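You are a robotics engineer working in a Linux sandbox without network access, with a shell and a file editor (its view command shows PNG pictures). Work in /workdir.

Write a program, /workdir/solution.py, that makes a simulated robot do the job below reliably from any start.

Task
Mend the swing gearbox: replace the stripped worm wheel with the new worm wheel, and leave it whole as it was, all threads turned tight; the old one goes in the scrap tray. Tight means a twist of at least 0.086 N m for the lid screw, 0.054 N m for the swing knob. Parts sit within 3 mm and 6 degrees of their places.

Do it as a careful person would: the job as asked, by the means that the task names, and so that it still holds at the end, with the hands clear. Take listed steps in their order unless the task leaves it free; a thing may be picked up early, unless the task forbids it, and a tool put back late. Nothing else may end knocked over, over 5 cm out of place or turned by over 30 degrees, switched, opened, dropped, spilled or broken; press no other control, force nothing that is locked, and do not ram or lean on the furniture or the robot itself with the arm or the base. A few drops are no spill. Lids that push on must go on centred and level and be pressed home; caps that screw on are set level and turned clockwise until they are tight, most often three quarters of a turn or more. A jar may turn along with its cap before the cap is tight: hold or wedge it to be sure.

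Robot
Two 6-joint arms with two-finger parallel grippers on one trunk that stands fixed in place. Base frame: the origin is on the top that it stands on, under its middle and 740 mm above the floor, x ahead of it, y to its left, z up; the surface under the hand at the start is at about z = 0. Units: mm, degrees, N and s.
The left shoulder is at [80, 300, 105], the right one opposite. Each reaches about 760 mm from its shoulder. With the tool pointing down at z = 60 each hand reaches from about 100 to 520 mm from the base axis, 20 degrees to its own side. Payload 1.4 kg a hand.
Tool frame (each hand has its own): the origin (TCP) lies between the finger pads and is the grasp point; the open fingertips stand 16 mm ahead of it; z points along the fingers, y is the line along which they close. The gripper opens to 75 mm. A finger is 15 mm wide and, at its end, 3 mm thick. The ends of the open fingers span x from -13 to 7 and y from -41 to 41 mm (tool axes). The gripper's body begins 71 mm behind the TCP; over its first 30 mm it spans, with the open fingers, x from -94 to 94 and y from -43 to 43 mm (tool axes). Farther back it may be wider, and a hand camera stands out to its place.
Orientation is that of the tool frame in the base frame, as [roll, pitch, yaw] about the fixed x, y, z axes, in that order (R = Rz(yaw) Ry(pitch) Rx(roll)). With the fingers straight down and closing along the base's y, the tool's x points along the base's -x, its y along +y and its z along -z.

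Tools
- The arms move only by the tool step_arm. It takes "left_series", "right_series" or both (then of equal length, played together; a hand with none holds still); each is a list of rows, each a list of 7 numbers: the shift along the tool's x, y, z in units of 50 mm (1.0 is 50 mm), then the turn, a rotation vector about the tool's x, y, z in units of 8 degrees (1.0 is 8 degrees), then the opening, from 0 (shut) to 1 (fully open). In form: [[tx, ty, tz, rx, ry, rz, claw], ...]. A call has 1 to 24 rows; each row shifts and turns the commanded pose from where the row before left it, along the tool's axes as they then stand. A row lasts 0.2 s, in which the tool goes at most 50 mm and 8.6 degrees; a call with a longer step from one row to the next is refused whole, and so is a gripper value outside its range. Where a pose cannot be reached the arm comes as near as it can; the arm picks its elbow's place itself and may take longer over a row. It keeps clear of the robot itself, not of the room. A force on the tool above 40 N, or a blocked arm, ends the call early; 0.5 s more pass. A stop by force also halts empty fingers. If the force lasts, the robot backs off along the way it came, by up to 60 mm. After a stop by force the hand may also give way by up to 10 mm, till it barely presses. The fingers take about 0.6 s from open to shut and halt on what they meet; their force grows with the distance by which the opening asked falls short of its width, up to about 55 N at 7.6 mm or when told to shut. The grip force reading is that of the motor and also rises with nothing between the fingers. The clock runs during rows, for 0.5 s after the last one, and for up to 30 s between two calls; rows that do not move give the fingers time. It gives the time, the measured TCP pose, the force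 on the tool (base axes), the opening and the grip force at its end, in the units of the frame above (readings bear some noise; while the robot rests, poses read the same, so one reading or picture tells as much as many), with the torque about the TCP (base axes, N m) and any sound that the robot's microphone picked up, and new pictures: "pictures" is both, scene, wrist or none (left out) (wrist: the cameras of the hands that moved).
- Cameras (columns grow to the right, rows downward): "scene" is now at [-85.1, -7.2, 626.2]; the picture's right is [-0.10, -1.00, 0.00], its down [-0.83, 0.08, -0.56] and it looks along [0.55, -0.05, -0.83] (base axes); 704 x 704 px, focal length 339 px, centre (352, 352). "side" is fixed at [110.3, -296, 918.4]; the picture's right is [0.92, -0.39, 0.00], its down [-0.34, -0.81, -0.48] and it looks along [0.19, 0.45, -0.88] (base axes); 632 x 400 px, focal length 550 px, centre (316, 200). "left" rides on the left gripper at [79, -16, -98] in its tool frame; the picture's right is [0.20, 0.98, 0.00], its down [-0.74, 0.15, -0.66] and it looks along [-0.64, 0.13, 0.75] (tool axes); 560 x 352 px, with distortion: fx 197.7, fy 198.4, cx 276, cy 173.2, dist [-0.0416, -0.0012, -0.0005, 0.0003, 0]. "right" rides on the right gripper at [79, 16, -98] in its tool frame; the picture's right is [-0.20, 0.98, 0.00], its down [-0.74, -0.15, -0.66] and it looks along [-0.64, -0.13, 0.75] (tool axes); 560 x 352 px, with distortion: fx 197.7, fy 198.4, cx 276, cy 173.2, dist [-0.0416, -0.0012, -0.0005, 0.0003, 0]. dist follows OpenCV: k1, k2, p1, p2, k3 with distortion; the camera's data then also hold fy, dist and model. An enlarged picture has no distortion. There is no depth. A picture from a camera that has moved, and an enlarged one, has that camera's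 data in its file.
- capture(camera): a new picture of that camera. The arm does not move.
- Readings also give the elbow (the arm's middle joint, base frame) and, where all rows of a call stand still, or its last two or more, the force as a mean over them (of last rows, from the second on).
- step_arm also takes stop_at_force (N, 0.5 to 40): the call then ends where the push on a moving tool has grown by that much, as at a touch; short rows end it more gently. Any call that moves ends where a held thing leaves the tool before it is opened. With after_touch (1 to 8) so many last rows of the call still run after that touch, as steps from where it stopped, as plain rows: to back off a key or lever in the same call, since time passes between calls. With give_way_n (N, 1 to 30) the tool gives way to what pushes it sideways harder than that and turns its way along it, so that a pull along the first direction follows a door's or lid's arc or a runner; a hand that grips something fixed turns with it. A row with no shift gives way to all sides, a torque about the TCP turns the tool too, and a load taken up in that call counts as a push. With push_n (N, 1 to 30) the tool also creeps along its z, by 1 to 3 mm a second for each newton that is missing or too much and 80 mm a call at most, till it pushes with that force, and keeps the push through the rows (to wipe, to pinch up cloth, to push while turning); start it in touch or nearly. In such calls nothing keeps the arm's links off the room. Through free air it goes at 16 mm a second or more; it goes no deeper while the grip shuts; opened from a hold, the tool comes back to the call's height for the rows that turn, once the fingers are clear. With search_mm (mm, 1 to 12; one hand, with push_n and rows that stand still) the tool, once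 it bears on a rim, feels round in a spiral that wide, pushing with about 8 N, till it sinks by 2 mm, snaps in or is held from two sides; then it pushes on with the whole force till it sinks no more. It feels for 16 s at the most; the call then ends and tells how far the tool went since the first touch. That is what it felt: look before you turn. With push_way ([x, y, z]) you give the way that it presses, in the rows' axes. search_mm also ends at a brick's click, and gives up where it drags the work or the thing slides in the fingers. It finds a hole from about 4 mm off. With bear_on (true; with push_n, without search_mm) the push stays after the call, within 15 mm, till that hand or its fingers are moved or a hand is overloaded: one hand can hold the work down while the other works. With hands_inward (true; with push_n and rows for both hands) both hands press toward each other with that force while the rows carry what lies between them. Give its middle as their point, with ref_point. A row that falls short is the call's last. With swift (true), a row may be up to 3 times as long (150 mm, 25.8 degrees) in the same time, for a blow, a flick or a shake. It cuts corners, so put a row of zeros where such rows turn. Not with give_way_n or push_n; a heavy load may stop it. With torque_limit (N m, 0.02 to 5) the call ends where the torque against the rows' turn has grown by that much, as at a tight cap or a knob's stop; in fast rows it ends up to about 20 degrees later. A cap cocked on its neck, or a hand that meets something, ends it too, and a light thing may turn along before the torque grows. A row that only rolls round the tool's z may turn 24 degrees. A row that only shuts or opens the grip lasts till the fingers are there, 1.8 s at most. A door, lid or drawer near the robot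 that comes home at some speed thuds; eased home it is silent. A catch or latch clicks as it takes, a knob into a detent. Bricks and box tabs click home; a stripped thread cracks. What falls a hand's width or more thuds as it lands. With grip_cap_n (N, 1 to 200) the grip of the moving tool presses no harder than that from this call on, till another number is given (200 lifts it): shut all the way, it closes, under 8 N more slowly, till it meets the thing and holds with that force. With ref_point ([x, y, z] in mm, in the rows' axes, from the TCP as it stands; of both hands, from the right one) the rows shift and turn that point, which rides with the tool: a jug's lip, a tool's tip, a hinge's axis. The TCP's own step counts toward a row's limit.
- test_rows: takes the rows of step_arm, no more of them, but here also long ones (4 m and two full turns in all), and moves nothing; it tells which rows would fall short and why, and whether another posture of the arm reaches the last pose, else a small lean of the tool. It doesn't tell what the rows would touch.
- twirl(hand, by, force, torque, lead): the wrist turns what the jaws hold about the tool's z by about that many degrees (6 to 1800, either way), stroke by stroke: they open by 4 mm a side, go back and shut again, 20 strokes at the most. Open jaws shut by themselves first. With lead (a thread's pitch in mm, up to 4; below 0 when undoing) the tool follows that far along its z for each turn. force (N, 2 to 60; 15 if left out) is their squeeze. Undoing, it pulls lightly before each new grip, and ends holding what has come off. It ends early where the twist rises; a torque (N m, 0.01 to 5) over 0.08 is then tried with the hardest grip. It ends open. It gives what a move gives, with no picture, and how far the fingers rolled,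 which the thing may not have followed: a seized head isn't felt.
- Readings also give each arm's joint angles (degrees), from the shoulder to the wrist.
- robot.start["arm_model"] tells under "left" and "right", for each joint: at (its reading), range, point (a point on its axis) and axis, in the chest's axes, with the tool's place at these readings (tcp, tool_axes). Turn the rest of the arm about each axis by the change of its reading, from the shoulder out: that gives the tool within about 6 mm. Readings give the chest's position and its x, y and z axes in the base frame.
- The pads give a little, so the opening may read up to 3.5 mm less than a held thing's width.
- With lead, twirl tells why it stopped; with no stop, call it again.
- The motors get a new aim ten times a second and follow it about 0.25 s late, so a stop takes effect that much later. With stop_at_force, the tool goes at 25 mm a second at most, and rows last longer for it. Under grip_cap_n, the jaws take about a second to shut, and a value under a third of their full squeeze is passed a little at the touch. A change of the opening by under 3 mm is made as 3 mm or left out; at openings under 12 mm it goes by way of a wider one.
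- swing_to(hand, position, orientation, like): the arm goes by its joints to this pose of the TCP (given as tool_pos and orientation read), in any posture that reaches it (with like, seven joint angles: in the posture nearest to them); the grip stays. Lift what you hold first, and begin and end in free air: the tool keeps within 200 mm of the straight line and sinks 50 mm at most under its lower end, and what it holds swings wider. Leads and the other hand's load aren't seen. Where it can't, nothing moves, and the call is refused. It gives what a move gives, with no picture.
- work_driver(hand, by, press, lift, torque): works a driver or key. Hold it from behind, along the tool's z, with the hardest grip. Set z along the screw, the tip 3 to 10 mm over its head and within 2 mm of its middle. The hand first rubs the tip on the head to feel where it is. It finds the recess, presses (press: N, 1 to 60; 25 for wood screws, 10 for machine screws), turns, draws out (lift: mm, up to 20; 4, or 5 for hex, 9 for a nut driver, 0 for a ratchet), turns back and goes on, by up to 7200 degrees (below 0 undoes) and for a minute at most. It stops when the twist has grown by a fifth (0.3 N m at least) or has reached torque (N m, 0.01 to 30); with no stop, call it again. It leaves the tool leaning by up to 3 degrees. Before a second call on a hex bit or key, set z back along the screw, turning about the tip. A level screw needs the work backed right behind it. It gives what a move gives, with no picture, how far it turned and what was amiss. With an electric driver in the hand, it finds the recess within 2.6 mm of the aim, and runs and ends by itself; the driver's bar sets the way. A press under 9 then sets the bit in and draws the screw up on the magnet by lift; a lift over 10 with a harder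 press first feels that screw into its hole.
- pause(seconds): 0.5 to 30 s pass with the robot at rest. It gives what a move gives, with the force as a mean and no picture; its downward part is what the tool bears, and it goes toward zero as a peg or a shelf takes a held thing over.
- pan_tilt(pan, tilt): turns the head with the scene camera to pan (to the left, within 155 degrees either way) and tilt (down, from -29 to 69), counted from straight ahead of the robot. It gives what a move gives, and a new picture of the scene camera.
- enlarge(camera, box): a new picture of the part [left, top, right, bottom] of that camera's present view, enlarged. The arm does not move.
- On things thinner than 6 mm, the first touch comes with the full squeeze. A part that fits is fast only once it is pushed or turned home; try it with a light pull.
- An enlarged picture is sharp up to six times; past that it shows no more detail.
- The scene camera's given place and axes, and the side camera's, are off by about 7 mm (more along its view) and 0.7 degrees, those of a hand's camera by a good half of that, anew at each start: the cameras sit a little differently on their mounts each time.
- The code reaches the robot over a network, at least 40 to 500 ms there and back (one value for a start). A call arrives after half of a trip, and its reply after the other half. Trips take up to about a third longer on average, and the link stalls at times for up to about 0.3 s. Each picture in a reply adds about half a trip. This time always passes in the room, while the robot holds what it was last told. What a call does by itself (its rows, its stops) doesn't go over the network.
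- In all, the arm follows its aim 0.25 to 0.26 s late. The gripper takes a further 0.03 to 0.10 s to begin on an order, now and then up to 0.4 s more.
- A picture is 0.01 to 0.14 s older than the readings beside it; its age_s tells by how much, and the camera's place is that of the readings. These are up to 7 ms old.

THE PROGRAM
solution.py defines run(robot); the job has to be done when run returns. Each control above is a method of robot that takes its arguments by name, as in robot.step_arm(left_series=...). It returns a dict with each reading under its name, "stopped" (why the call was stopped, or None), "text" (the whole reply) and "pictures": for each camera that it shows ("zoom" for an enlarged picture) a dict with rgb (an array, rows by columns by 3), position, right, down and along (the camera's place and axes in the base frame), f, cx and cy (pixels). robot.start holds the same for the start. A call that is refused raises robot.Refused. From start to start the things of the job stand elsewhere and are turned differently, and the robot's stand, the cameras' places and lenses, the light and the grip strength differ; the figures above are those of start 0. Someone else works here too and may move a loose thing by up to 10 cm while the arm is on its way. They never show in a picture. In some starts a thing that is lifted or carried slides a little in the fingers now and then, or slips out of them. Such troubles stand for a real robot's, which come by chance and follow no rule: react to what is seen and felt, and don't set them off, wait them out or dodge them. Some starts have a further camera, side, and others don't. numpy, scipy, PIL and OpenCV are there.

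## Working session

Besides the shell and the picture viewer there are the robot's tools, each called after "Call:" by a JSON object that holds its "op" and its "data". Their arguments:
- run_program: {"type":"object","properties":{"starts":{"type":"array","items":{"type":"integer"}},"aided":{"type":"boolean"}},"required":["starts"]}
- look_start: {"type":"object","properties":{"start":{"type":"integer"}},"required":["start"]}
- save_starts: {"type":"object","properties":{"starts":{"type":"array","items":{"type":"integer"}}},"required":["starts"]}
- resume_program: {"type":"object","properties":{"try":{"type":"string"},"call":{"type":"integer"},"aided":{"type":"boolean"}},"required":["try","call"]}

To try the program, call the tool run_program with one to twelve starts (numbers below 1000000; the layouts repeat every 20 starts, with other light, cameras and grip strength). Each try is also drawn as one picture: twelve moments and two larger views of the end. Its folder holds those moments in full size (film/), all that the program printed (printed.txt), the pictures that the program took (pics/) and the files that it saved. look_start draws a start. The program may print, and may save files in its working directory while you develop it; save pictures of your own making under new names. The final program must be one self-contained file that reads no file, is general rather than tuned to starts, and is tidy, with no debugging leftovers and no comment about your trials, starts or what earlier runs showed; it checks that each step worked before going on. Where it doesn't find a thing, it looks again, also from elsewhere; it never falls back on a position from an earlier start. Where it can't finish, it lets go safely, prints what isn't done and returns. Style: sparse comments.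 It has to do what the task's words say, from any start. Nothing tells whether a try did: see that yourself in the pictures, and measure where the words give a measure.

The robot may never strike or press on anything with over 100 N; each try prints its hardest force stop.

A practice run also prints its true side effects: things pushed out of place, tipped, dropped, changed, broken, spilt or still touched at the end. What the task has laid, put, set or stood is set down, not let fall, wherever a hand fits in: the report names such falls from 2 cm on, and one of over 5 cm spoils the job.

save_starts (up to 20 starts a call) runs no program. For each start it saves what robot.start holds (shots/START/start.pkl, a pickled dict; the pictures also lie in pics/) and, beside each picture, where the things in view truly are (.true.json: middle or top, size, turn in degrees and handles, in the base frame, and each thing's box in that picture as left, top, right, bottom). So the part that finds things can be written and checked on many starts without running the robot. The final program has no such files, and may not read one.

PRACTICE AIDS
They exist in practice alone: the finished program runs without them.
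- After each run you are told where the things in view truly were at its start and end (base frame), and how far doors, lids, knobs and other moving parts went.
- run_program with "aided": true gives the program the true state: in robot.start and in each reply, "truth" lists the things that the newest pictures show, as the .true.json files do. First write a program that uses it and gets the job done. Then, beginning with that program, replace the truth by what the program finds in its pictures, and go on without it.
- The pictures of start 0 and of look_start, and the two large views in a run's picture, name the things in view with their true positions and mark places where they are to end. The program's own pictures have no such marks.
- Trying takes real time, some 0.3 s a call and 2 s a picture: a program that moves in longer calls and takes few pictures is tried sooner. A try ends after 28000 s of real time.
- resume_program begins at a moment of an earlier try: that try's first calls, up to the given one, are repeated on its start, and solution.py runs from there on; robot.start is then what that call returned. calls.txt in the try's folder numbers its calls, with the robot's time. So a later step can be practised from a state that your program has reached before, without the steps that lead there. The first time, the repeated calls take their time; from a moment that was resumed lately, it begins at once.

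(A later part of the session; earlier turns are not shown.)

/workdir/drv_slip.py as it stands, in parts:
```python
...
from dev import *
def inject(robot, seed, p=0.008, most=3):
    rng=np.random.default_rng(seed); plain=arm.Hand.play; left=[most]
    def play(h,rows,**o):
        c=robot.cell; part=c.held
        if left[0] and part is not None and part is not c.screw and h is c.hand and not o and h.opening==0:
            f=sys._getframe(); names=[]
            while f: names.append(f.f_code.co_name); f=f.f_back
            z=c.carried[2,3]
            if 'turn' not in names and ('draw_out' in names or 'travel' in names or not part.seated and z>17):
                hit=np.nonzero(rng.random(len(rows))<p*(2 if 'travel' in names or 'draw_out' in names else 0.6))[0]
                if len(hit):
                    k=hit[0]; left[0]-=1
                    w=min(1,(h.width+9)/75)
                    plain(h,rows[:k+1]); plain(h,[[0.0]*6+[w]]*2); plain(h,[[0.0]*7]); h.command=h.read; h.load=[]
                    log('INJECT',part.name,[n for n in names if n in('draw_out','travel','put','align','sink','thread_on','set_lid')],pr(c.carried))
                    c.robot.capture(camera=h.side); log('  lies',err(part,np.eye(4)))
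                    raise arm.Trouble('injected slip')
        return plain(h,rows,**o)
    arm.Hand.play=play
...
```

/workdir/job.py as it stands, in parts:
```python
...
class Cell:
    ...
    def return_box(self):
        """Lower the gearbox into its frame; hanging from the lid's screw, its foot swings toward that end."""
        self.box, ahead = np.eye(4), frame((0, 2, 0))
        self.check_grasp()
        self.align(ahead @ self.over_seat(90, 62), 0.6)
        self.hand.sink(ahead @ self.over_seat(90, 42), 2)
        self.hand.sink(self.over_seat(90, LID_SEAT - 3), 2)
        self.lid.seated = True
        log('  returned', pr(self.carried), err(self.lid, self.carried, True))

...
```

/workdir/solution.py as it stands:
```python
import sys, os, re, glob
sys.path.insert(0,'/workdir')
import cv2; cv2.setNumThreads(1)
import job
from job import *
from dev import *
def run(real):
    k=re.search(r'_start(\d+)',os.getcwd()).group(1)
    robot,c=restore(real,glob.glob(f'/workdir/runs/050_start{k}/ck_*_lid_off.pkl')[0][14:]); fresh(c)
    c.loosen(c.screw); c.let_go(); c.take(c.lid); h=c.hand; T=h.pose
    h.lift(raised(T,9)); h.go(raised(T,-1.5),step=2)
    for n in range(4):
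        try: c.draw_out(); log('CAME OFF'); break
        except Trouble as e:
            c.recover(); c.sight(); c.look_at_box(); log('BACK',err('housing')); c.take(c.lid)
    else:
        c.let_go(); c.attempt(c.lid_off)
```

Call:
{"op": "resume_program", "data": {"try": "runs/050_start11", "call": 163, "aided": true}}

```text
start 11: the program ran to its end; ended at 900 s after 382 calls; force stops 0; side effects: none; picture: runs/054_start11/film.png
truly, at the start (base frame, mm): new worm wheel middle [200.0, 3.0, 23.0], turned 131.0 degrees; gearbox lid middle [270.0, -45.0, 43.0], turned -90.0 degrees; lid screw middle [270.0, -83.0, 55.0], turned -90.0 degrees; swing knob middle [267.0, -21.0, 69.0], turned -90.0 degrees; scrap top [375.0, 125.0, 16.0], turned -90.0 degrees; scrap tray middle [375.0, 125.0, 23.0], turned -90.0 degrees; gearbox board middle [315.0, -45.0, 13.0], turned -90.0 degrees; gearbox housing middle [270.0, -38.0, 40.0], turned -90.0 degrees; gearbox leaflet middle [595.0, -45.0, 133.0], turned -90.0 degrees
truly, at the end (base frame, mm): crank gear middle [267.0, -45.0, 27.0], turned -89.0 degrees; new worm wheel middle [200.0, 3.0, 23.0], turned 131.0 degrees; gearbox lid middle [366.0, -132.0, 22.0], turned -120.0 degrees; lid screw middle [348.0, -165.0, 35.0], turned -12.0 degrees; swing knob middle [275.0, -226.0, 25.0], turned 140.0 degrees; stripped worm wheel middle [267.0, -21.0, 37.0], turned -88.0 degrees; scrap top [375.0, 125.0, 16.0], turned -90.0 degrees; gearbox board middle [315.0, -45.0, 13.0], turned -90.0 degrees; gearbox housing middle [270.0, -38.0, 40.0], turned -90.0 degrees; scrap tray middle [375.0, 125.0, 23.0], turned -90.0 degrees; gearbox leaflet middle [595.0, -45.0, 133.0], turned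 -90.0 degrees
```

Call:
{"op": "resume_program", "data": {"try": "runs/050_start104", "call": 165, "aided": true}}

```text
start 104: the program ran to its end; ended at 913 s after 382 calls; force stops 0; side effects: none; picture: runs/055_start104/film.png
truly, at the start (base frame, mm): new worm wheel middle [262.0, -40.0, 23.0], turned 175.0 degrees; gearbox lid middle [270.0, -145.0, 43.0], turned -90.0 degrees; lid screw middle [270.0, -183.0, 55.0], turned -90.0 degrees; swing knob middle [267.0, -121.0, 69.0], turned -90.0 degrees; scrap top [375.0, 25.0, 16.0], turned -90.0 degrees; gearbox board middle [315.0, -145.0, 13.0], turned -90.0 degrees; gearbox housing middle [270.0, -138.0, 40.0], turned -90.0 degrees; gearbox leaflet middle [595.0, -145.0, 133.0], turned -90.0 degrees; scrap tray middle [375.0, 25.0, 23.0], turned -90.0 degrees
truly, at the end (base frame, mm): crank gear middle [267.0, -146.0, 27.0], turned -92.0 degrees; new worm wheel middle [262.0, -40.0, 23.0], turned 175.0 degrees; gearbox lid middle [358.0, -247.0, 22.0], turned -141.0 degrees; lid screw middle [329.0, -271.0, 35.0], turned -27.0 degrees; swing knob middle [358.0, -119.0, 25.0], turned 165.0 degrees; stripped worm wheel middle [268.0, -121.0, 37.0], turned -92.0 degrees; scrap top [375.0, 25.0, 16.0], turned -90.0 degrees; gearbox board middle [315.0, -145.0, 13.0], turned -90.0 degrees; gearbox housing middle [270.0, -138.0, 40.0], turned -91.0 degrees; gearbox leaflet middle [595.0, -145.0, 133.0], turned -90.0 degrees; scrap tray middle [375.0, 25.0, 23.0], turned -90.0 degrees
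```

```bash
cd /workdir && for d in $(ls -d runs/05[4-9]* | tail -2); do echo $d; grep -E "rests|returned|BACK|CAME|TROUBLE|>>" $d/log.txt | cut -c1-150; done
```

```text
runs/054_start11
276   rests 42.98 0.34 0.92 | housing [ 0.  0. 37.] t5
289   returned [-1.01  1.09 32.43] lean [0.55 0.16] yaw 90.0 | err [-0.1 -0.1  0.4] y-90 t1
296 BACK | housing [0. 0. 0.] t0
316   rests 42.21 0.37 0.83 | housing [-1.  1. 36.] t5
325   returned [-0.33  0.18 32.45] lean [ 0.05 -0.19] yaw 90.0 | err [ 0.3 -0.1  0.4] y-90 t0
332 BACK | housing [0. 0. 0.] t0
352   rests 42.74 0.30 0.06 | housing [-1.  0. 37.] t5
377   returned [-0.39  0.64 32.03] lean [ 0.19 -0.03] yaw 90.0 | err [ 0.4 -0.6  0.8] y-90 t1
384 BACK | housing [0. 0. 0.] t0
408   rests 44.21 0.31 0.97 | housing [ 0.  1. 39.] t4
425   returned [-0.67  2.31 37.23] lean [-0.35 -0.72] yaw 90.1 | err [ 0.7 -2.2  0.6] y-90 t6
432 BACK | housing [0. 0. 4.] t6
526   rests 44.51 0.77 0.94 | housing [0. 0. 0.] t0
runs/055_start104
279   rests 43.04 0.38 0.81 | housing [-1. -1. 37.] t5
300   returned [-0.48  0.68 32.57] lean [-0.05 -0.12] yaw 89.9 | err [-0.5  0.3  0.2] y-90 t0
307 BACK | housing [0. 0. 0.] t0
327   rests 44.86 0.32 0.77 | housing [-1.  0. 39.] t4
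348   returned [-1.39  1.84 32.32] lean [-0.06 -0.37] yaw 90.4 | err [ 0.4 -0.8  0.5] y-90 t0
355 BACK | housing [-1.  0.  0.] t0
379   rests 45.80 0.37 0.96 | housing [-1.  0. 40.] t5
388   returned [-0.8   0.74 32.41] lean [-0.01 -0.26] yaw 90.1 | err [-0.2  0.3  0.4] y-90 t0
395 BACK | housing [0. 0. 0.] t0
415   rests 44.75 0.33 0.71 | housing [-1. -1. 39.] t5
436   returned [-1.01  0.55 32.4 ] lean [-0.09 -0.18] yaw 90.0 | err [0.  0.5 0.4] y-90 t0
443 BACK | housing [0. 0. 0.] t0
529   rests 46.52 0.79 0.69 | housing [0. 0. 0.] t0
```

```bash
cd /workdir && sed -i 's/np.eye(4), frame((0, 2, 0))/np.eye(4), frame((0, 2.4, 0))/; s/ahead @ self.over_seat(90, 42)/ahead @ self.over_seat(90, 41)/' job.py && sed -i 's/p=0.008, most=3/p=0.013, most=4/' drv_slip.py && cp drv_slip.py solution.py && python3 -c "import solution" && df -h /workdir | tail -1
```

```text
/dev/vda        252G   15G   67G  18% /
```

Call:
{"op": "run_program", "data": {"starts": [42,43,44,46,47,48,49,50,52,53], "aided": true}}

```text
start 42: the program ran to its end; ended at 1676 s after 891 calls; force stops 0; side effects: none; picture: runs/056_start42/film.png
truly, at the start (base frame, mm): new worm wheel middle [285.0, 116.0, 23.0], turned 59.0 degrees; gearbox lid middle [270.0, -95.0, 43.0], turned -90.0 degrees; lid screw middle [270.0, -133.0, 55.0], turned -90.0 degrees; swing knob middle [267.0, -71.0, 69.0], turned -90.0 degrees; scrap top [373.0, -77.0, 16.0], turned -112.0 degrees; scrap tray middle [373.0, -77.0, 23.0], turned -112.0 degrees; gearbox board middle [315.0, -95.0, 13.0], turned -90.0 degrees; gearbox housing middle [270.0, -88.0, 40.0], turned -90.0 degrees; gearbox leaflet middle [595.0, -95.0, 133.0], turned -90.0 degrees
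truly, at the end (base frame, mm): crank gear middle [268.0, -95.0, 27.0], turned -93.0 degrees; new worm wheel middle [268.0, -71.0, 37.0], turned 124.0 degrees; gearbox lid middle [271.0, -95.0, 43.0], turned -90.0 degrees; lid screw middle [271.0, -133.0, 55.0], turned 13.0 degrees; swing knob middle [268.0, -71.0, 69.0], turned -90.0 degrees; stripped worm wheel middle [365.0, -68.0, 27.0], turned -180.0 degrees; scrap top [373.0, -77.0, 16.0], turned -112.0 degrees; gearbox housing middle [271.0, -88.0, 40.0], turned -90.0 degrees; gearbox board middle [315.0, -95.0, 13.0], turned -90.0 degrees; scrap tray middle [373.0, -77.0, 23.0], turned -112.0 degrees
Mishap: injected slip
Mishap: injected slip
Mishap: injected slip
Mishap: injected slip
Mishap: the new worm wheel isn't where it was
The gearbox is mended.

start 43: the program ran to its end; ended at 1520 s after 926 calls; force stops 0; side effects: none; picture: runs/056_start43/film.png
truly, at the start (base frame, mm): new worm wheel middle [251.0, 86.0, 23.0], turned -56.0 degrees; gearbox lid middle [220.0, -45.0, 43.0], turned -90.0 degrees; lid screw middle [220.0, -83.0, 55.0], turned -90.0 degrees; swing knob middle [217.0, -21.0, 69.0], turned -90.0 degrees; scrap top [325.0, 125.0, 16.0], turned -90.0 degrees; scrap tray middle [325.0, 125.0, 23.0], turned -90.0 degrees; gearbox leaflet middle [545.0, -45.0, 133.0], turned -90.0 degrees; gearbox board middle [265.0, -45.0, 13.0], turned -90.0 degrees; gearbox housing middle [220.0, -38.0, 40.0], turned -90.0 degrees
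truly, at the end (base frame, mm): crank gear middle [217.0, -45.0, 27.0], turned -90.0 degrees; new worm wheel middle [217.0, -21.0, 37.0], turned -102.0 degrees; gearbox lid middle [221.0, -45.0, 43.0], turned -90.0 degrees; lid screw middle [220.0, -83.0, 55.0], turned -95.0 degrees; swing knob middle [217.0, -21.0, 69.0], turned 136.0 degrees; stripped worm wheel middle [323.0, 125.0, 27.0], turned -91.0 degrees; scrap top [325.0, 125.0, 16.0], turned -90.0 degrees; scrap tray middle [325.0, 125.0, 23.0], turned -90.0 degrees; gearbox housing middle [220.0, -38.0, 40.0], turned -90.0 degrees; gearbox board middle [265.0, -45.0, 13.0], turned -90.0 degrees
Mishap: injected slip
Mishap: injected slip
Mishap: injected slip
Mishap: injected slip
The gearbox is mended.

start 44: the program ran to its end; ended at 519 s after 229 calls; force stops 0; side effects: none; picture: runs/056_start44/film.png
truly, at the start (base frame, mm): new worm wheel middle [262.0, -40.0, 23.0], turned 175.0 degrees; gearbox lid middle [270.0, -145.0, 43.0], turned -90.0 degrees; lid screw middle [270.0, -183.0, 55.0], turned -90.0 degrees; swing knob middle [267.0, -121.0, 69.0], turned -90.0 degrees; scrap top [375.0, 25.0, 16.0], turned -90.0 degrees; gearbox board middle [315.0, -145.0, 13.0], turned -90.0 degrees; gearbox housing middle [270.0, -138.0, 40.0], turned -90.0 degrees; gearbox leaflet middle [595.0, -145.0, 133.0], turned -90.0 degrees; scrap tray middle [375.0, 25.0, 23.0], turned -90.0 degrees
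truly, at the end (base frame, mm): new worm wheel middle [262.0, -40.0, 23.0], turned 175.0 degrees; gearbox lid middle [270.0, -145.0, 43.0], turned -90.0 degrees; lid screw middle [270.0, -183.0, 55.0], turned -90.0 degrees; swing knob middle [288.0, -121.0, 66.0], turned -116.0 degrees; scrap top [375.0, 25.0, 16.0], turned -90.0 degrees; gearbox housing middle [270.0, -138.0, 40.0], turned -90.0 degrees; gearbox board middle [315.0, -145.0, 13.0], turned -90.0 degrees; scrap tray middle [375.0, 25.0, 23.0], turned -90.0 degrees
Mishap: injected slip
Mishap: the grip missed the swing knob
Mishap: the grip missed the swing knob
Mishap: the grip missed the swing knob
Mishap: the grip missed the swing knob
Stopped: no way on after 5 attempts. Not done: take the knob off, take the lid off, put the stripped wheel in the tray, fit the new wheel, screw the lid on, screw the knob on, take the hand away.

start 46: the program ran to its end; ended at 1417 s after 804 calls; force stops 0; side effects: none; picture: runs/056_start46/film.png
truly, at the start (base frame, mm): new worm wheel middle [166.0, 93.0, 23.0], turned 161.0 degrees; gearbox lid middle [220.0, -45.0, 43.0], turned -90.0 degrees; lid screw middle [220.0, -83.0, 55.0], turned -90.0 degrees; swing knob middle [217.0, -21.0, 69.0], turned -90.0 degrees; scrap top [325.0, 125.0, 16.0], turned -90.0 degrees; scrap tray middle [325.0, 125.0, 23.0], turned -90.0 degrees; gearbox leaflet middle [545.0, -45.0, 133.0], turned -90.0 degrees; gearbox board middle [265.0, -45.0, 13.0], turned -90.0 degrees; gearbox housing middle [220.0, -38.0, 40.0], turned -90.0 degrees
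truly, at the end (base frame, mm): new worm wheel middle [166.0, 93.0, 23.0], turned 161.0 degrees; gearbox lid middle [220.0, -45.0, 43.0], turned -90.0 degrees; lid screw middle [220.0, -83.0, 55.0], turned -90.0 degrees; swing knob middle [317.0, -35.0, 25.0], turned -11.0 degrees; stripped worm wheel middle [217.0, -21.0, 37.0], turned -90.0 degrees; scrap top [325.0, 125.0, 16.0], turned -90.0 degrees; scrap tray middle [325.0, 125.0, 23.0], turned -90.0 degrees; gearbox housing middle [220.0, -38.0, 40.0], turned -90.0 degrees; gearbox board middle [265.0, -45.0, 13.0], turned -90.0 degrees; gearbox leaflet middle [545.0, -45.0, 133.0], turned -90.0 degrees
Mishap: injected slip
Mishap: injected slip
Mishap: injected slip
Mishap: injected slip
Mishap: the swing knob doesn't stand up
Stopped: no way on after 5 attempts. Not done: take the knob off, take the lid off, put the stripped wheel in the tray, fit the new wheel, screw the lid on, screw the knob on, take the hand away.

start 47: the program ran to its end; ended at 1095 s after 743 calls; force stops 0; side effects: none; picture: runs/056_start47/film.png
truly, at the start (base frame, mm): new worm wheel middle [192.0, 71.0, 23.0], turned -81.0 degrees; gearbox lid middle [220.0, -95.0, 43.0], turned -90.0 degrees; lid screw middle [220.0, -133.0, 55.0], turned -90.0 degrees; swing knob middle [217.0, -71.0, 69.0], turned -90.0 degrees; scrap top [325.0, -19.0, 16.0], turned -46.0 degrees; gearbox leaflet middle [545.0, -95.0, 133.0], turned -90.0 degrees; gearbox board middle [265.0, -95.0, 13.0], turned -90.0 degrees; gearbox housing middle [220.0, -88.0, 40.0], turned -90.0 degrees; scrap tray middle [325.0, -19.0, 23.0], turned -46.0 degrees
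truly, at the end (base frame, mm): crank gear middle [217.0, -96.0, 27.0], turned -89.0 degrees; new worm wheel middle [217.0, -71.0, 37.0], turned -94.0 degrees; gearbox lid middle [302.0, -207.0, 22.0], turned -128.0 degrees; lid screw middle [162.0, -176.0, 21.0], turned -42.0 degrees; swing knob middle [172.0, 10.0, 25.0], turned -170.0 degrees; stripped worm wheel middle [325.0, -19.0, 27.0], turned -100.0 degrees; scrap top [325.0, -19.0, 16.0], turned -46.0 degrees; gearbox housing middle [220.0, -88.0, 40.0], turned -90.0 degrees; gearbox board middle [265.0, -95.0, 13.0], turned -90.0 degrees; scrap tray middle [325.0, -19.0, 23.0], turned -46.0 degrees; gearbox leaflet middle [545.0, -95.0, 133.0], turned -90.0 degrees
Mishap: injected slip
Mishap: injected slip
Mishap: injected slip
Mishap: injected slip
Mishap: the screw had tipped in the lid
Mishap: the screw had tipped in the lid
Stopped: no way on after 5 attempts. Not done: screw the lid on, screw the knob on, take the hand away.

start 48: the program ran to its end; ended at 1731 s after 839 calls; force stops 0; side effects: none; picture: runs/056_start48/film.png
truly, at the start (base frame, mm): new worm wheel middle [291.0, -105.0, 23.0], turned 173.0 degrees; gearbox lid middle [220.0, -45.0, 43.0], turned -90.0 degrees; lid screw middle [220.0, -83.0, 55.0], turned -90.0 degrees; swing knob middle [217.0, -21.0, 69.0], turned -90.0 degrees; scrap top [321.0, 74.0, 16.0], turned -106.0 degrees; gearbox leaflet middle [545.0, -45.0, 133.0], turned -90.0 degrees; gearbox board middle [265.0, -45.0, 13.0], turned -90.0 degrees; scrap tray middle [321.0, 74.0, 23.0], turned -106.0 degrees; gearbox housing middle [220.0, -38.0, 40.0], turned -90.0 degrees
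truly, at the end (base frame, mm): crank gear middle [217.0, -46.0, 27.0], turned -89.0 degrees; new worm wheel middle [218.0, -21.0, 37.0], turned -160.0 degrees; gearbox lid middle [221.0, -45.0, 43.0], turned -90.0 degrees; lid screw middle [221.0, -83.0, 55.0], turned -94.0 degrees; swing knob middle [218.0, -21.0, 69.0], turned -18.0 degrees; stripped worm wheel middle [322.0, 75.0, 27.0], turned -98.0 degrees; scrap top [321.0, 74.0, 16.0], turned -106.0 degrees; scrap tray middle [321.0, 74.0, 23.0], turned -106.0 degrees; gearbox housing middle [221.0, -38.0, 40.0], turned -90.0 degrees; gearbox board middle [265.0, -45.0, 13.0], turned -90.0 degrees
Mishap: injected slip
Mishap: injected slip
Mishap: injected slip
Mishap: injected slip
Mishap: the new worm wheel isn't where it was
The gearbox is mended.

start 49: the program ran to its end; ended at 1552 s after 898 calls; force stops 0; side effects: none; picture: runs/056_start49/film.png
truly, at the start (base frame, mm): new worm wheel middle [223.0, -33.0, 23.0], turned -128.0 degrees; gearbox lid middle [270.0, -145.0, 43.0], turned -90.0 degrees; lid screw middle [270.0, -183.0, 55.0], turned -90.0 degrees; swing knob middle [267.0, -121.0, 69.0], turned -90.0 degrees; scrap top [371.0, 1.0, 16.0], turned 70.0 degrees; gearbox board middle [315.0, -145.0, 13.0], turned -90.0 degrees; gearbox housing middle [270.0, -138.0, 40.0], turned -90.0 degrees; gearbox leaflet middle [595.0, -145.0, 133.0], turned -90.0 degrees; scrap tray middle [371.0, 1.0, 23.0], turned 70.0 degrees
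truly, at the end (base frame, mm): new worm wheel middle [267.0, -121.0, 37.0], turned -147.0 degrees; gearbox lid middle [270.0, -145.0, 43.0], turned -90.0 degrees; lid screw middle [270.0, -183.0, 55.0], turned -91.0 degrees; swing knob middle [267.0, -121.0, 69.0], turned 124.0 degrees; stripped worm wheel middle [360.0, 5.0, 29.0], turned 76.0 degrees; scrap top [371.0, 2.0, 16.0], turned 70.0 degrees; gearbox housing middle [270.0, -138.0, 40.0], turned -90.0 degrees; gearbox board middle [315.0, -145.0, 13.0], turned -90.0 degrees; scrap tray middle [371.0, 2.0, 23.0], turned 70.0 degrees; gearbox leaflet middle [595.0, -145.0, 133.0], turned -90.0 degrees
Mishap: injected slip
Mishap: injected slip
Mishap: injected slip
Mishap: injected slip
The gearbox is mended.

start 50: the program ran to its end; ended at 1703 s after 1044 calls; force stops 0; side effects: none; picture: runs/056_start50/film.png
truly, at the start (base frame, mm): new worm wheel middle [304.0, -100.0, 23.0], turned -173.0 degrees; gearbox lid middle [220.0, -45.0, 43.0], turned -90.0 degrees; lid screw middle [220.0, -83.0, 55.0], turned -90.0 degrees; swing knob middle [217.0, -21.0, 69.0], turned -90.0 degrees; scrap top [325.0, 125.0, 16.0], turned -90.0 degrees; scrap tray middle [325.0, 125.0, 23.0], turned -90.0 degrees; gearbox leaflet middle [545.0, -45.0, 133.0], turned -90.0 degrees; gearbox board middle [265.0, -45.0, 13.0], turned -90.0 degrees; gearbox housing middle [220.0, -38.0, 40.0], turned -90.0 degrees
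truly, at the end (base frame, mm): crank gear middle [217.0, -45.0, 27.0], turned -90.0 degrees; new worm wheel middle [217.0, -21.0, 37.0], turned -153.0 degrees; gearbox lid middle [220.0, -45.0, 43.0], turned -91.0 degrees; lid screw middle [220.0, -83.0, 55.0], turned -7.0 degrees; swing knob middle [217.0, -21.0, 69.0], turned 110.0 degrees; stripped worm wheel middle [323.0, 125.0, 27.0], turned -29.0 degrees; scrap top [325.0, 125.0, 16.0], turned -90.0 degrees; scrap tray middle [325.0, 125.0, 23.0], turned -90.0 degrees; gearbox housing middle [220.0, -38.0, 40.0], turned -91.0 degrees; gearbox board middle [265.0, -45.0, 13.0], turned -90.0 degrees
Mishap: injected slip
Mishap: injected slip
Mishap: injected slip
Mishap: injected slip
Mishap: the right arm was stopped (stopped in row 6 (right hand): the held thing left the tool; the commanded pose is now the measured one)
Mishap: the right arm was stopped (stopped in row 5 (right hand): the held thing left the tool; the commanded pose is now the measured one)
The gearbox is mended.

start 52: the program ran to its end; ended at 1606 s after 953 calls; force stops 0; side effects: none; picture: runs/056_start52/film.png
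truly, at the start (base frame, mm): new worm wheel middle [202.0, 88.0, 23.0], turned 139.0 degrees; gearbox lid middle [220.0, -95.0, 43.0], turned -90.0 degrees; lid screw middle [220.0, -133.0, 55.0], turned -90.0 degrees; swing knob middle [217.0, -71.0, 69.0], turned -90.0 degrees; scrap top [316.0, 56.0, 16.0], turned 167.0 degrees; gearbox leaflet middle [545.0, -78.0, 133.0], turned -89.0 degrees; gearbox board middle [265.0, -95.0, 13.0], turned -90.0 degrees; gearbox housing middle [220.0, -88.0, 40.0], turned -90.0 degrees; scrap tray middle [316.0, 56.0, 23.0], turned 167.0 degrees
truly, at the end (base frame, mm): crank gear middle [218.0, -95.0, 27.0], turned -90.0 degrees; new worm wheel middle [217.0, -71.0, 37.0], turned 65.0 degrees; gearbox lid middle [221.0, -94.0, 43.0], turned -90.0 degrees; lid screw middle [220.0, -133.0, 55.0], turned -99.0 degrees; swing knob middle [217.0, -71.0, 69.0], turned 131.0 degrees; stripped worm wheel middle [315.0, 58.0, 27.0], turned -83.0 degrees; scrap top [316.0, 56.0, 16.0], turned 167.0 degrees; gearbox housing middle [220.0, -88.0, 40.0], turned -90.0 degrees; gearbox board middle [265.0, -95.0, 13.0], turned -90.0 degrees; scrap tray middle [316.0, 56.0, 23.0], turned 167.0 degrees; gearbox leaflet middle [545.0, -78.0, 133.0], turned -89.0 degrees
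Mishap: injected slip
Mishap: injected slip
Mishap: injected slip
Mishap: injected slip
The gearbox is mended.

start 53: the program ran to its end; ended at 1644 s after 974 calls; force stops 0; side effects: none; picture: runs/056_start53/film.png
truly, at the start (base frame, mm): new worm wheel middle [229.0, 131.0, 23.0], turned -104.0 degrees; gearbox lid middle [270.0, -95.0, 43.0], turned -90.0 degrees; lid screw middle [270.0, -133.0, 55.0], turned -90.0 degrees; swing knob middle [267.0, -71.0, 69.0], turned -90.0 degrees; scrap top [375.0, 75.0, 16.0], turned -90.0 degrees; scrap tray middle [375.0, 75.0, 23.0], turned -90.0 degrees; gearbox board middle [315.0, -95.0, 13.0], turned -90.0 degrees; gearbox housing middle [270.0, -88.0, 40.0], turned -90.0 degrees; gearbox leaflet middle [595.0, -95.0, 133.0], turned -90.0 degrees
truly, at the end (base frame, mm): crank gear middle [268.0, -95.0, 27.0], turned -91.0 degrees; new worm wheel middle [267.0, -71.0, 37.0], turned -30.0 degrees; gearbox lid middle [271.0, -95.0, 43.0], turned -90.0 degrees; lid screw middle [271.0, -133.0, 55.0], turned 26.0 degrees; swing knob middle [268.0, -71.0, 69.0], turned -117.0 degrees; stripped worm wheel middle [377.0, 75.0, 27.0], turned -110.0 degrees; scrap top [375.0, 75.0, 16.0], turned -90.0 degrees; gearbox housing middle [271.0, -88.0, 40.0], turned -90.0 degrees; gearbox board middle [315.0, -95.0, 13.0], turned -90.0 degrees; scrap tray middle [375.0, 75.0, 23.0], turned -90.0 degrees
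Mishap: injected slip
Mishap: injected slip
Mishap: injected slip
Mishap: injected slip
Mishap: the right arm was stopped (stopped in row 6 (right hand): the held thing left the tool; the commanded pose is now the measured one)
The gearbox is mended.
```

```bash
cd /workdir; F='lag \|fix \|align\|ckpt\|== trouble\|TROUBLE.*injected\|landing'; echo S44; grep -v "$F" runs/056_start44/log.txt | awk '$1>135' | cut -c1-175 | head -30; echo S46; grep -v "$F" runs/056_start46/log.txt | grep -E "INJECT|lies|spot swing|pick up|clasp|put|TROUBLE" | awk '$1>135' | cut -c1-175 | head -70
```

```text
S44
137   rests 8.76 0.84 0.45 | housing [0. 0. 0.] t0
141   rests 19.26 0.81 0.48 | housing [0. 0. 0.] t0
143 free spot lid [  72. -126.   12.] lean [0. 0.] yaw 6.8 9.67 34.787598 34.787598 289.28
143 free spot swing knob [88. 26. 12.] lean [0. 0.] yaw 31.6 8.07 38.0 28.362797 355.86
146 INJECT swing knob ['travel', 'put'] [18.61 23.25 80.43] lean [-0.1  -0.25] yaw 107.2
147   lies | err [18. 24. 53.] y-116 t0
155 spot swing knob [44. 18. 25.] 0.00 1.15 [35.87 19.67 23.38] lean [11.63 -2.17] yaw -0.2 11.92 | err [-20.5   4.8  29.9] y-116 t0
155   pick up 2.06 [38.53 18.57 52.  ] lean [ 1.72 -2.18] yaw -0.2 21.80 2.77
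165   picked [-0.99  1.12 -0.51]
166   clasp swing knob 0.00 9.40 [39.54 17.37 52.83] lean [ 1.31 -2.32] yaw -0.3
168 TROUBLE knob_off the grip missed the swing knob
174 spot swing knob [44. 18. 25.] 0.00 1.15 [35.85 19.56 23.38] lean [11.88 -0.74] yaw -0.1 11.99 | err [-20.5   4.6  29.9] y-116 t0
174   pick up 1.81 [38.63 19.19 52.01] lean [ 1.96 -0.74] yaw -0.1 21.80 2.10
184   picked [-0.05  0.62  0.94]
185   clasp swing knob 0.00 29.10 [38.26 18.83 51.57] lean [ 2.16 -0.69] yaw -0.1
187 TROUBLE knob_off the grip missed the swing knob
193 spot swing knob [44. 18. 25.] 0.00 1.16 [35.96 19.75 23.36] lean [11.14 -2.68] yaw -0.3 11.54 | err [-20.5   4.9  29.9] y-116 t0
193   pick up 2.15 [38.37 18.4  52.  ] lean [ 1.21 -2.69] yaw -0.3 21.80 2.95
203   picked [-0.14  0.71 -0.32]
204   clasp swing knob 0.00 27.00 [38.12 17.96 52.42] lean [ 1.04 -2.66] yaw -0.1
206 TROUBLE knob_off the grip missed the swing knob
212 spot swing knob [44. 18. 25.] 0.00 1.14 [35.87 19.64 23.38] lean [11.66 -1.89] yaw -0.2 11.89 | err [-20.5   4.8  29.9] y-116 t0
212   pick up 2.01 [38.54 18.69 52.01] lean [ 1.74 -1.89] yaw -0.2 21.80 2.57
222   picked [-0.45 -0.35 -0.07]
223   clasp swing knob 0.00 27.00 [38.95 18.65 52.38] lean [ 1.72 -1.68] yaw -0.3
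225 TROUBLE knob_off the grip missed the swing knob
225 FAILED Trouble('no way on after 5 attempts') Traceback (most recent call last):
  File "/workdir/job.py", line 805, in run
    cell.attempt(steps[0][0])
    ~~~~~~~~~~~~^^^^^^^^^^^^^
S46
145 free spot swing knob [  96. -190.   12.] lean [0. 0.] yaw 14.5 14.19 34.375195 34.375195 258.24
148 INJECT swing knob ['travel', 'put'] [ 35.86 -56.87  82.28] lean [0.19 0.14] yaw 97.8
149   lies | err [ 91. -85.  12.] y-100 t180
157 spot swing knob [ 92. -86.  25.] 0.02 1.08 [ 90.07 -84.81  37.89] lean [-1.96  0.62] yaw -0.0 177.94 | err [ 0.5 -0.1  0.1] y-100 t180
157   pick up 20.32 [ 89.9  -84.77  31.46] lean [ 2.87 -0.67] yaw -15.0 21.80 2.95
168   clasp swing knob 21.80 16.40 [ 89.45 -85.54  31.24] lean [ 2.62 -0.58] yaw -14.9
171 free spot swing knob [88. -6. 12.] lean [0. 0.] yaw 45.8 5.87 38.0 35.150394 347.11
181   put [ 82.62 -16.9   36.06] lean [-20.99 -38.11] yaw 60.9
188 spot swing knob [96.  6. 25.] 0.00 1.05 [94.98  6.39 37.89] lean [1.6  0.01] yaw 0.0 178.40 | err [-0.6 -0.4  0.1] y-88 t180
188   pick up 20.50 [92.21  6.39 31.29] lean [-3.4   0.01] yaw 0.0 21.80 3.40
199   clasp swing knob 22.10 16.00 [92.91  6.48 32.42] lean [-3.53 -0.29] yaw -0.0
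202 free spot swing knob [ 88. -54.  12.] lean [0. 0.] yaw 39.7 6.87 38.0 29.593796 314.48
212   put [ 95.65 -62.97  43.23] lean [ 27.86 -33.94] yaw -50.4
219 spot swing knob [ 82. -36.  25.] 0.00 1.01 [ 79.9  -35.77  37.89] lean [-1.95  0.53] yaw -0.0 177.98 | err [ 0.7 -0.1  0.1] y-159 t180
219   pick up 20.27 [ 79.73 -35.72  31.46] lean [ 2.88 -0.77] yaw -15.0 21.80 2.98
234   clasp swing knob 21.80 16.10 [ 80.38 -35.11  31.39] lean [ 2.75 -0.69] yaw -15.0
237 free spot swing knob [  32. -110.   12.] lean [0. 0.] yaw 37.9 7.62 36.0 36.0 235.73
241 INJECT swing knob ['travel', 'put'] [  24.29 -118.49   79.61] lean [-34.15 -26.46] yaw 37.4
242   lies | err [  41. -104.   12.] y-106 t180
250 spot swing knob [  42. -104.   25.] 0.00 1.02 [  40.21 -103.85   37.89] lean [-2.07  0.14] yaw -0.0 177.92 | err [ 0.3 -0.1  0.1] y-106 t180
250   pick up 20.38 [  40.04 -103.87   31.46] lean [2.93 0.14] yaw -0.0 21.80 2.93
261   clasp swing knob 21.60 16.50 [  37.91 -103.1    30.69] lean [3.37 0.02] yaw 0.6
264 free spot swing knob [ 96. -14.  12.] lean [0. 0.] yaw 43.9 6.46 46.0 32.0 347.13
274   put [ 90.66 -25.01  35.91] lean [-22.18 -37.42] yaw 59.0
281 spot swing knob [102.  -2.  25.] 0.00 1.06 [100.89  -1.22  37.9 ] lean [1.55 0.19] yaw 0.0 178.44 | err [-0.5 -0.7  0.1] y-19 t180
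281   pick up 20.76 [98.12 -1.24 31.29] lean [-3.45  0.19] yaw 0.0 21.80 3.46
296   clasp swing knob 21.60 15.70 [98.33 -1.45 32.45] lean [-3.51  0.03] yaw -0.0
299 free spot swing knob [ 88. -54.  12.] lean [0. 0.] yaw 39.7 6.87 38.0 28.387596 314.48
302 INJECT swing knob ['travel', 'put'] [101.69  -0.22  95.09] lean [1.49 0.08] yaw 0.1
303   lies | err [102.   0.  12.] y-18 t180
311 spot swing knob [102.   0.  25.] 0.00 1.06 [102.77  -0.01  37.89] lean [1.68 0.45] yaw 0.0 178.26 | err [-0.4  0.1  0.1] y-18 t180
311   pick up 20.43 [100.08  -0.73  31.3 ] lean [-3.15 -0.84] yaw 15.0 21.80 3.26
322   clasp swing knob 22.10 16.10 [99.96 -0.1  32.02] lean [-3.32 -0.99] yaw 15.2
325 free spot swing knob [ 88. -54.  12.] lean [0. 0.] yaw 39.7 6.87 38.0 31.575195 314.48
335   put [ 93.7  -62.99  42.9 ] lean [ 28.25 -33.68] yaw -50.4
342 spot swing knob [ 76. -40.  25.] 0.00 1.00 [ 74.57 -39.87  37.89] lean [-2.09  0.22] yaw -0.0 177.89 | err [-0.  -0.1  0.1] y-28 t180
342   pick up 20.46 [ 74.4  -39.89  31.46] lean [2.9  0.22] yaw -0.0 21.80 2.91
353   clasp swing knob 22.10 16.00 [ 73.42 -38.14  32.29] lean [2.75 0.22] yaw 0.1
356 free spot swing knob [  32. -110.   12.] lean [0. 0.] yaw 37.9 7.62 36.0 36.0 235.73
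366   put [  23.75 -114.7    36.2 ] lean [-33.92 -27.  ] yaw 38.2
373 spot swing knob [  48. -100.   25.] 0.00 1.05 [ 46.73 -99.44  37.89] lean [-1.73  0.99] yaw -0.0 178.01 | err [-0.1 -0.3  0.1] y-25 t180
373   pick up 20.28 [ 46.57 -99.35  31.47] lean [ 2.6  -1.51] yaw -30.0 21.80 3.01
384   clasp swing knob 21.80 16.00 [ 46.96 -99.77  31.65] lean [ 2.61 -1.41] yaw -30.0
387 free spot swing knob [88. -6. 12.] lean [0. 0.] yaw 45.8 5.87 38.0 32.0 347.11
391 INJECT swing knob ['travel', 'put'] [ 82.   -17.04  57.33] lean [-21.39 -37.73] yaw 59.9
392   lies | err [98.  4. 12.] y21 t180
401 spot swing knob [100.   4.  25.] 0.00 1.03 [98.89  3.8  37.9 ] lean [ 1.59 -0.04] yaw -0.0 178.41 | err [-0.5  0.2  0.1] y21 t180
401   pick up 20.55 [96.12  3.8  31.29] lean [-3.41 -0.04] yaw -0.0 21.80 3.41
412   clasp swing knob 21.80 15.70 [95.45  4.64 32.72] lean [-3.55 -0.34] yaw 0.1
415 free spot swing knob [ 88. -54.  12.] lean [0. 0.] yaw 39.7 6.87 38.0 30.799995 314.48
425   put [ 94.43 -62.53  41.64] lean [ 27.87 -33.69] yaw -50.3
432 spot swing knob [ 76. -40.  25.] 0.00 1.05 [ 74.67 -40.29  37.89] lean [-1.98  0.4 ] yaw -0.0 177.98 | err [-0.1 -0.6  0.1] y17 t180
432   pick up 20.38 [ 74.5  -40.23  31.46] lean [ 2.85 -0.89] yaw -15.0 21.80 2.99
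447   clasp swing knob 22.10 15.80 [ 75.2  -41.2   31.84] lean [ 2.58 -1.18] yaw -15.0
450 free spot swing knob [  32. -110.   12.] lean [0. 0.] yaw 37.9 7.62 36.0 36.0 235.73
460   put [  23.44 -117.18   35.64] lean [-33.72 -26.91] yaw 38.1
467 spot swing knob [  42. -102.   25.] 0.00 1.01 [  40.69 -100.27   37.89] lean [-1.91  0.49] yaw -0.0 178.03 | err [-0.1 -0.6  0.1] y67 t180
467   pick up 20.28 [  40.51 -100.22   31.47] lean [ 2.92 -0.8 ] yaw -15.0 21.80 3.03
478   clasp swing knob 21.80 16.40 [  40.04 -100.32   32.07] lean [ 2.69 -0.86] yaw -14.9
481 free spot swing knob [ 96. -14.  12.] lean [0. 0.] yaw 43.9 6.46 46.0 32.0 347.13
491   put [ 91.92 -24.19  35.43] lean [-22.26 -37.43] yaw 59.0
498 spot swing knob [102.   0.  25.] 0.00 0.99 [102.57   0.16  37.9 ] lean [1.5  0.23] yaw 0.0 178.49 | err [-0.2 -0.1  0.1] y169 t180
498   pick up 20.75 [99.9  -0.53 31.29] lean [-3.33 -1.06] yaw 15.0 21.80 3.50
515   clasp swing knob 22.10 16.80 [99.7  -0.97 31.23] lean [-3.53 -1.25] yaw 14.9
518 free spot swing knob [ 88. -54.  12.] lean [0. 0.] yaw 39.7 6.87 38.0 30.799995 314.48
528   put [ 92.56 -62.39  42.69] lean [ 28.24 -33.51] yaw -49.9
535 spot swing knob [ 78. -46.  25.] 0.00 1.04 [ 75.93 -45.21  37.89] lean [-1.55  0.92] yaw -0.0 178.20 | err [-0.3  0.4  0.1] y102 t180
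535   pick up 20.34 [ 75.76 -45.11  31.47] lean [ 2.78 -1.58] yaw -30.0 21.80 3.20
550   clasp swing knob 21.60 16.20 [ 75.76 -45.32  32.48] lean [ 2.79 -1.55] yaw -30.1
553 free spot swing knob [  32. -110.   12.] lean [0. 0.] yaw 37.9 7.62 36.0 36.0 235.73
```

```bash
cd /workdir && F='lag \|fix \|align\|ckpt\|== trouble\|TROUBLE.*injected\|landing'; echo S47; grep -v "$F" runs/056_start47/log.txt | grep -E "INJECT|lies|spot lid|pick up|clasp lid [0-9]|put|TROUBLE|screw \[|grasp lid|==" | cut -c1-175 | tail -42
```

```text
S47
272 INJECT lid ['draw_out'] [ 0.57 -0.99 49.67] lean [ 0.11 -0.15] yaw 89.7
273   lies | err [ 0.   0.  32.8] y-90 t0
283   screw [-0.45  0.43 -0.79] 0.93 | err [-0.2  0.3  0.5] y-90 t0
346   clasp lid 55.40 27.90 [ 0.58 -6.29 54.87] lean [ 0.01 -0.1 ] yaw 90.3
354 free spot lid [  72. -118.   12.] lean [0. 0.] yaw 51.1 24.06 33.987595 13.181399 252.78
360   grasp lid 0.80 [-0.41 -0.29 -0.16] [ 0.05 -0.11  0.06] [-5.98 -0.08 22.12] | err [-0.3  0.2  0. ] y-128 t1
365   put [  70.65 -117.93   12.52] lean [ 0.05 -0.15] yaw 51.4
371 == old_out t 668.50
416   put [103.95  75.25  17.36] lean [-0.09 -0.07] yaw 46.9
422 == new_in t 722.60
471 == lid_on t 775.40
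486   clasp lid 55.80 27.80 [  66.39 -123.52   32.27] lean [-0.05 -0.06] yaw 51.7
493   grasp lid 0.84 [0.   0.29 0.16] [ 0.03 -0.12  0.06] [-6.84  0.46 19.98] | err [ 0.8 -0.5  0.4] y-90 t0
494   screw [-0.43 -0.29  0.98] 0.90 | err [ 0.  -0.1 -0.2] y22 t0
498   grasp lid 0.90 [-0.04 -0.05  0.14] [0.01 0.14 0.07] [-6.88  0.41 20.12] | err [ 0.6 -0.4 -0.1] y-90 t0
506   lies | err [ 0.  -3.  43.8] y-90 t13
518 spot lid [20. -8. 22.] 0.15 1.20 [-1.15 -0.41 45.2 ] lean [  0.15 -12.76] yaw 90.4 12.87 | err [ 1.1 -0.3 -1.1] y-90 t13
518   pick up -2.35 [ -1.04 -12.18  63.03] lean [  0.15 -12.76] yaw 90.4 55.50 12.87
533   clasp lid 55.40 28.60 [ -0.57 -13.57  63.42] lean [  0.17 -12.62] yaw 90.5
536 INJECT lid ['draw_out', 'set_lid'] [-1.1  -0.52 85.86] lean [  0.37 -12.62] yaw 90.4
537   lies | err [-1.  -6.  42.8] y-89 t13
548 spot lid [ 20. -10.  22.] 0.15 1.21 [-0.9  -4.26 42.91] lean [ -0.03 -12.48] yaw 91.3 12.58 | err [-0.1  0.5  0.1] y-89 t13
548   pick up -2.34 [ -0.73 -15.93  60.8 ] lean [ -0.03 -12.48] yaw 91.3 55.50 12.58
559   clasp lid 55.80 28.60 [ -0.48 -17.18  60.35] lean [ -0.05 -12.5 ] yaw 91.0
567 free spot lid [  80. -110.   12.] lean [0. 0.] yaw 52.1 18.31 33.987595 18.781399 263.17
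571 INJECT lid ['travel', 'put', 'set_lid'] [ 65.24 -92.37  89.18] lean [ 0.46 -2.06] yaw 58.5
572   lies | err [ 66.  -92.   11.8] y-121 t0
580 spot lid [ 72. -92.  22.] 0.00 1.29 [ 65.65 -92.09  12.95] lean [-0.01 -0.06] yaw 58.6 0.06 | err [ 0.4  0.1 -1.1] y-121 t0
594   clasp lid 55.40 27.60 [ 62.7  -97.26  33.95] lean [0.03 0.  ] yaw 58.4
601   grasp lid 0.80 [0.08 0.12 2.91] [ 0.02  0.14 -0.09] [-6.06  0.54 24.44] | err [ 0.6 -0.   0.1] y-90 t0
602   screw [-4.71 -4.44  6.43] 0.19 | err [-52.1 -39.6 -89.2] y-42 t90
604 free spot lid [  80. -110.   12.] lean [0. 0.] yaw 52.1 21.11 33.987595 15.9814 263.17
609   grasp lid 0.80 [ 0.4  -0.18 -0.18] [-0.02  0.13  0.1 ] [-5.67  0.36 24.26] | err [-0.3  0.   0.1] y-128 t1
614   put [  78.8  -109.78   12.36] lean [0.21 0.04] yaw 52.2
659 TROUBLE lid_on the screw had tipped in the lid
675   clasp lid 55.40 28.10 [  75.59 -113.93   33.05] lean [-0.17  0.21] yaw 52.5
682   grasp lid 0.83 [-0.76  0.04  0.03] [-0.22 -0.06  0.36] [-5.99  0.4  20.62] | err [ 0.6 -0.3 -0.1] y-90 t1
683   screw [ 2.78 -2.61 -2.92] 0.24 | err [-59.3 -42.7 -78.9] y-42 t90
685 free spot lid [  80. -110.   12.] lean [0. 0.] yaw 52.1 27.10 33.987595 9.993799 263.17
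690   grasp lid 0.82 [-0.07 -0.3   0.34] [-0.16  0.09  0.04] [-6.06  0.1  20.96] | err [-0.6 -0.4  0.6] y-128 t1
695   put [  78.04 -109.3    12.05] lean [ 0.15 -0.14] yaw 52.4
740 TROUBLE lid_on the screw had tipped in the lid
```

```bash
cd /workdir && ls && wc -l vis.py models.py arm.py survey.py loose.py job.py && ls runs | tail -20
```

```text
__pycache__
arm.py
arm_v1.py
build.py
bundle.py
dev.py
devlog.py
drops.py
drv_catch.py
drv_plain.py
drv_slip.py
ex.py
fits.pkl
fits2.pkl
job.py
kin.py
lay.py
lib0.py
lib1.py
loose.py
models.py
models_b1.py
mont.py
mounts.pkl
old
pics
plot.py
runs
shots
snap
solution.py
start0
survey.py
survey_b1.py
t1.py
t10.py
t11.py
t12.py
t13.py
t14.py
t15.py
t16.py
t17.py
t18.py
t19.py
t2.py
t20.py
t21.py
t22.py
t23.py
t24.py
t25.py
t26.py
t27.py
t28.py
t29.py
t3.py
t30.py
t31.py
t32.py
t33.py
t4.py
t5.py
t6.py
t7.py
t8.py
t9.py
vis.py
  311 vis.py
  147 models.py
  359 arm.py
  104 survey.py
  112 loose.py
  814 job.py
 1847 total
047_start111
048_start104
050_start104
050_start11
050_start15
050_start3
053_start40
053_start41
054_start11
055_start104
056_start42
056_start43
056_start44
056_start46
056_start47
056_start48
056_start49
056_start50
056_start52
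056_start53
```

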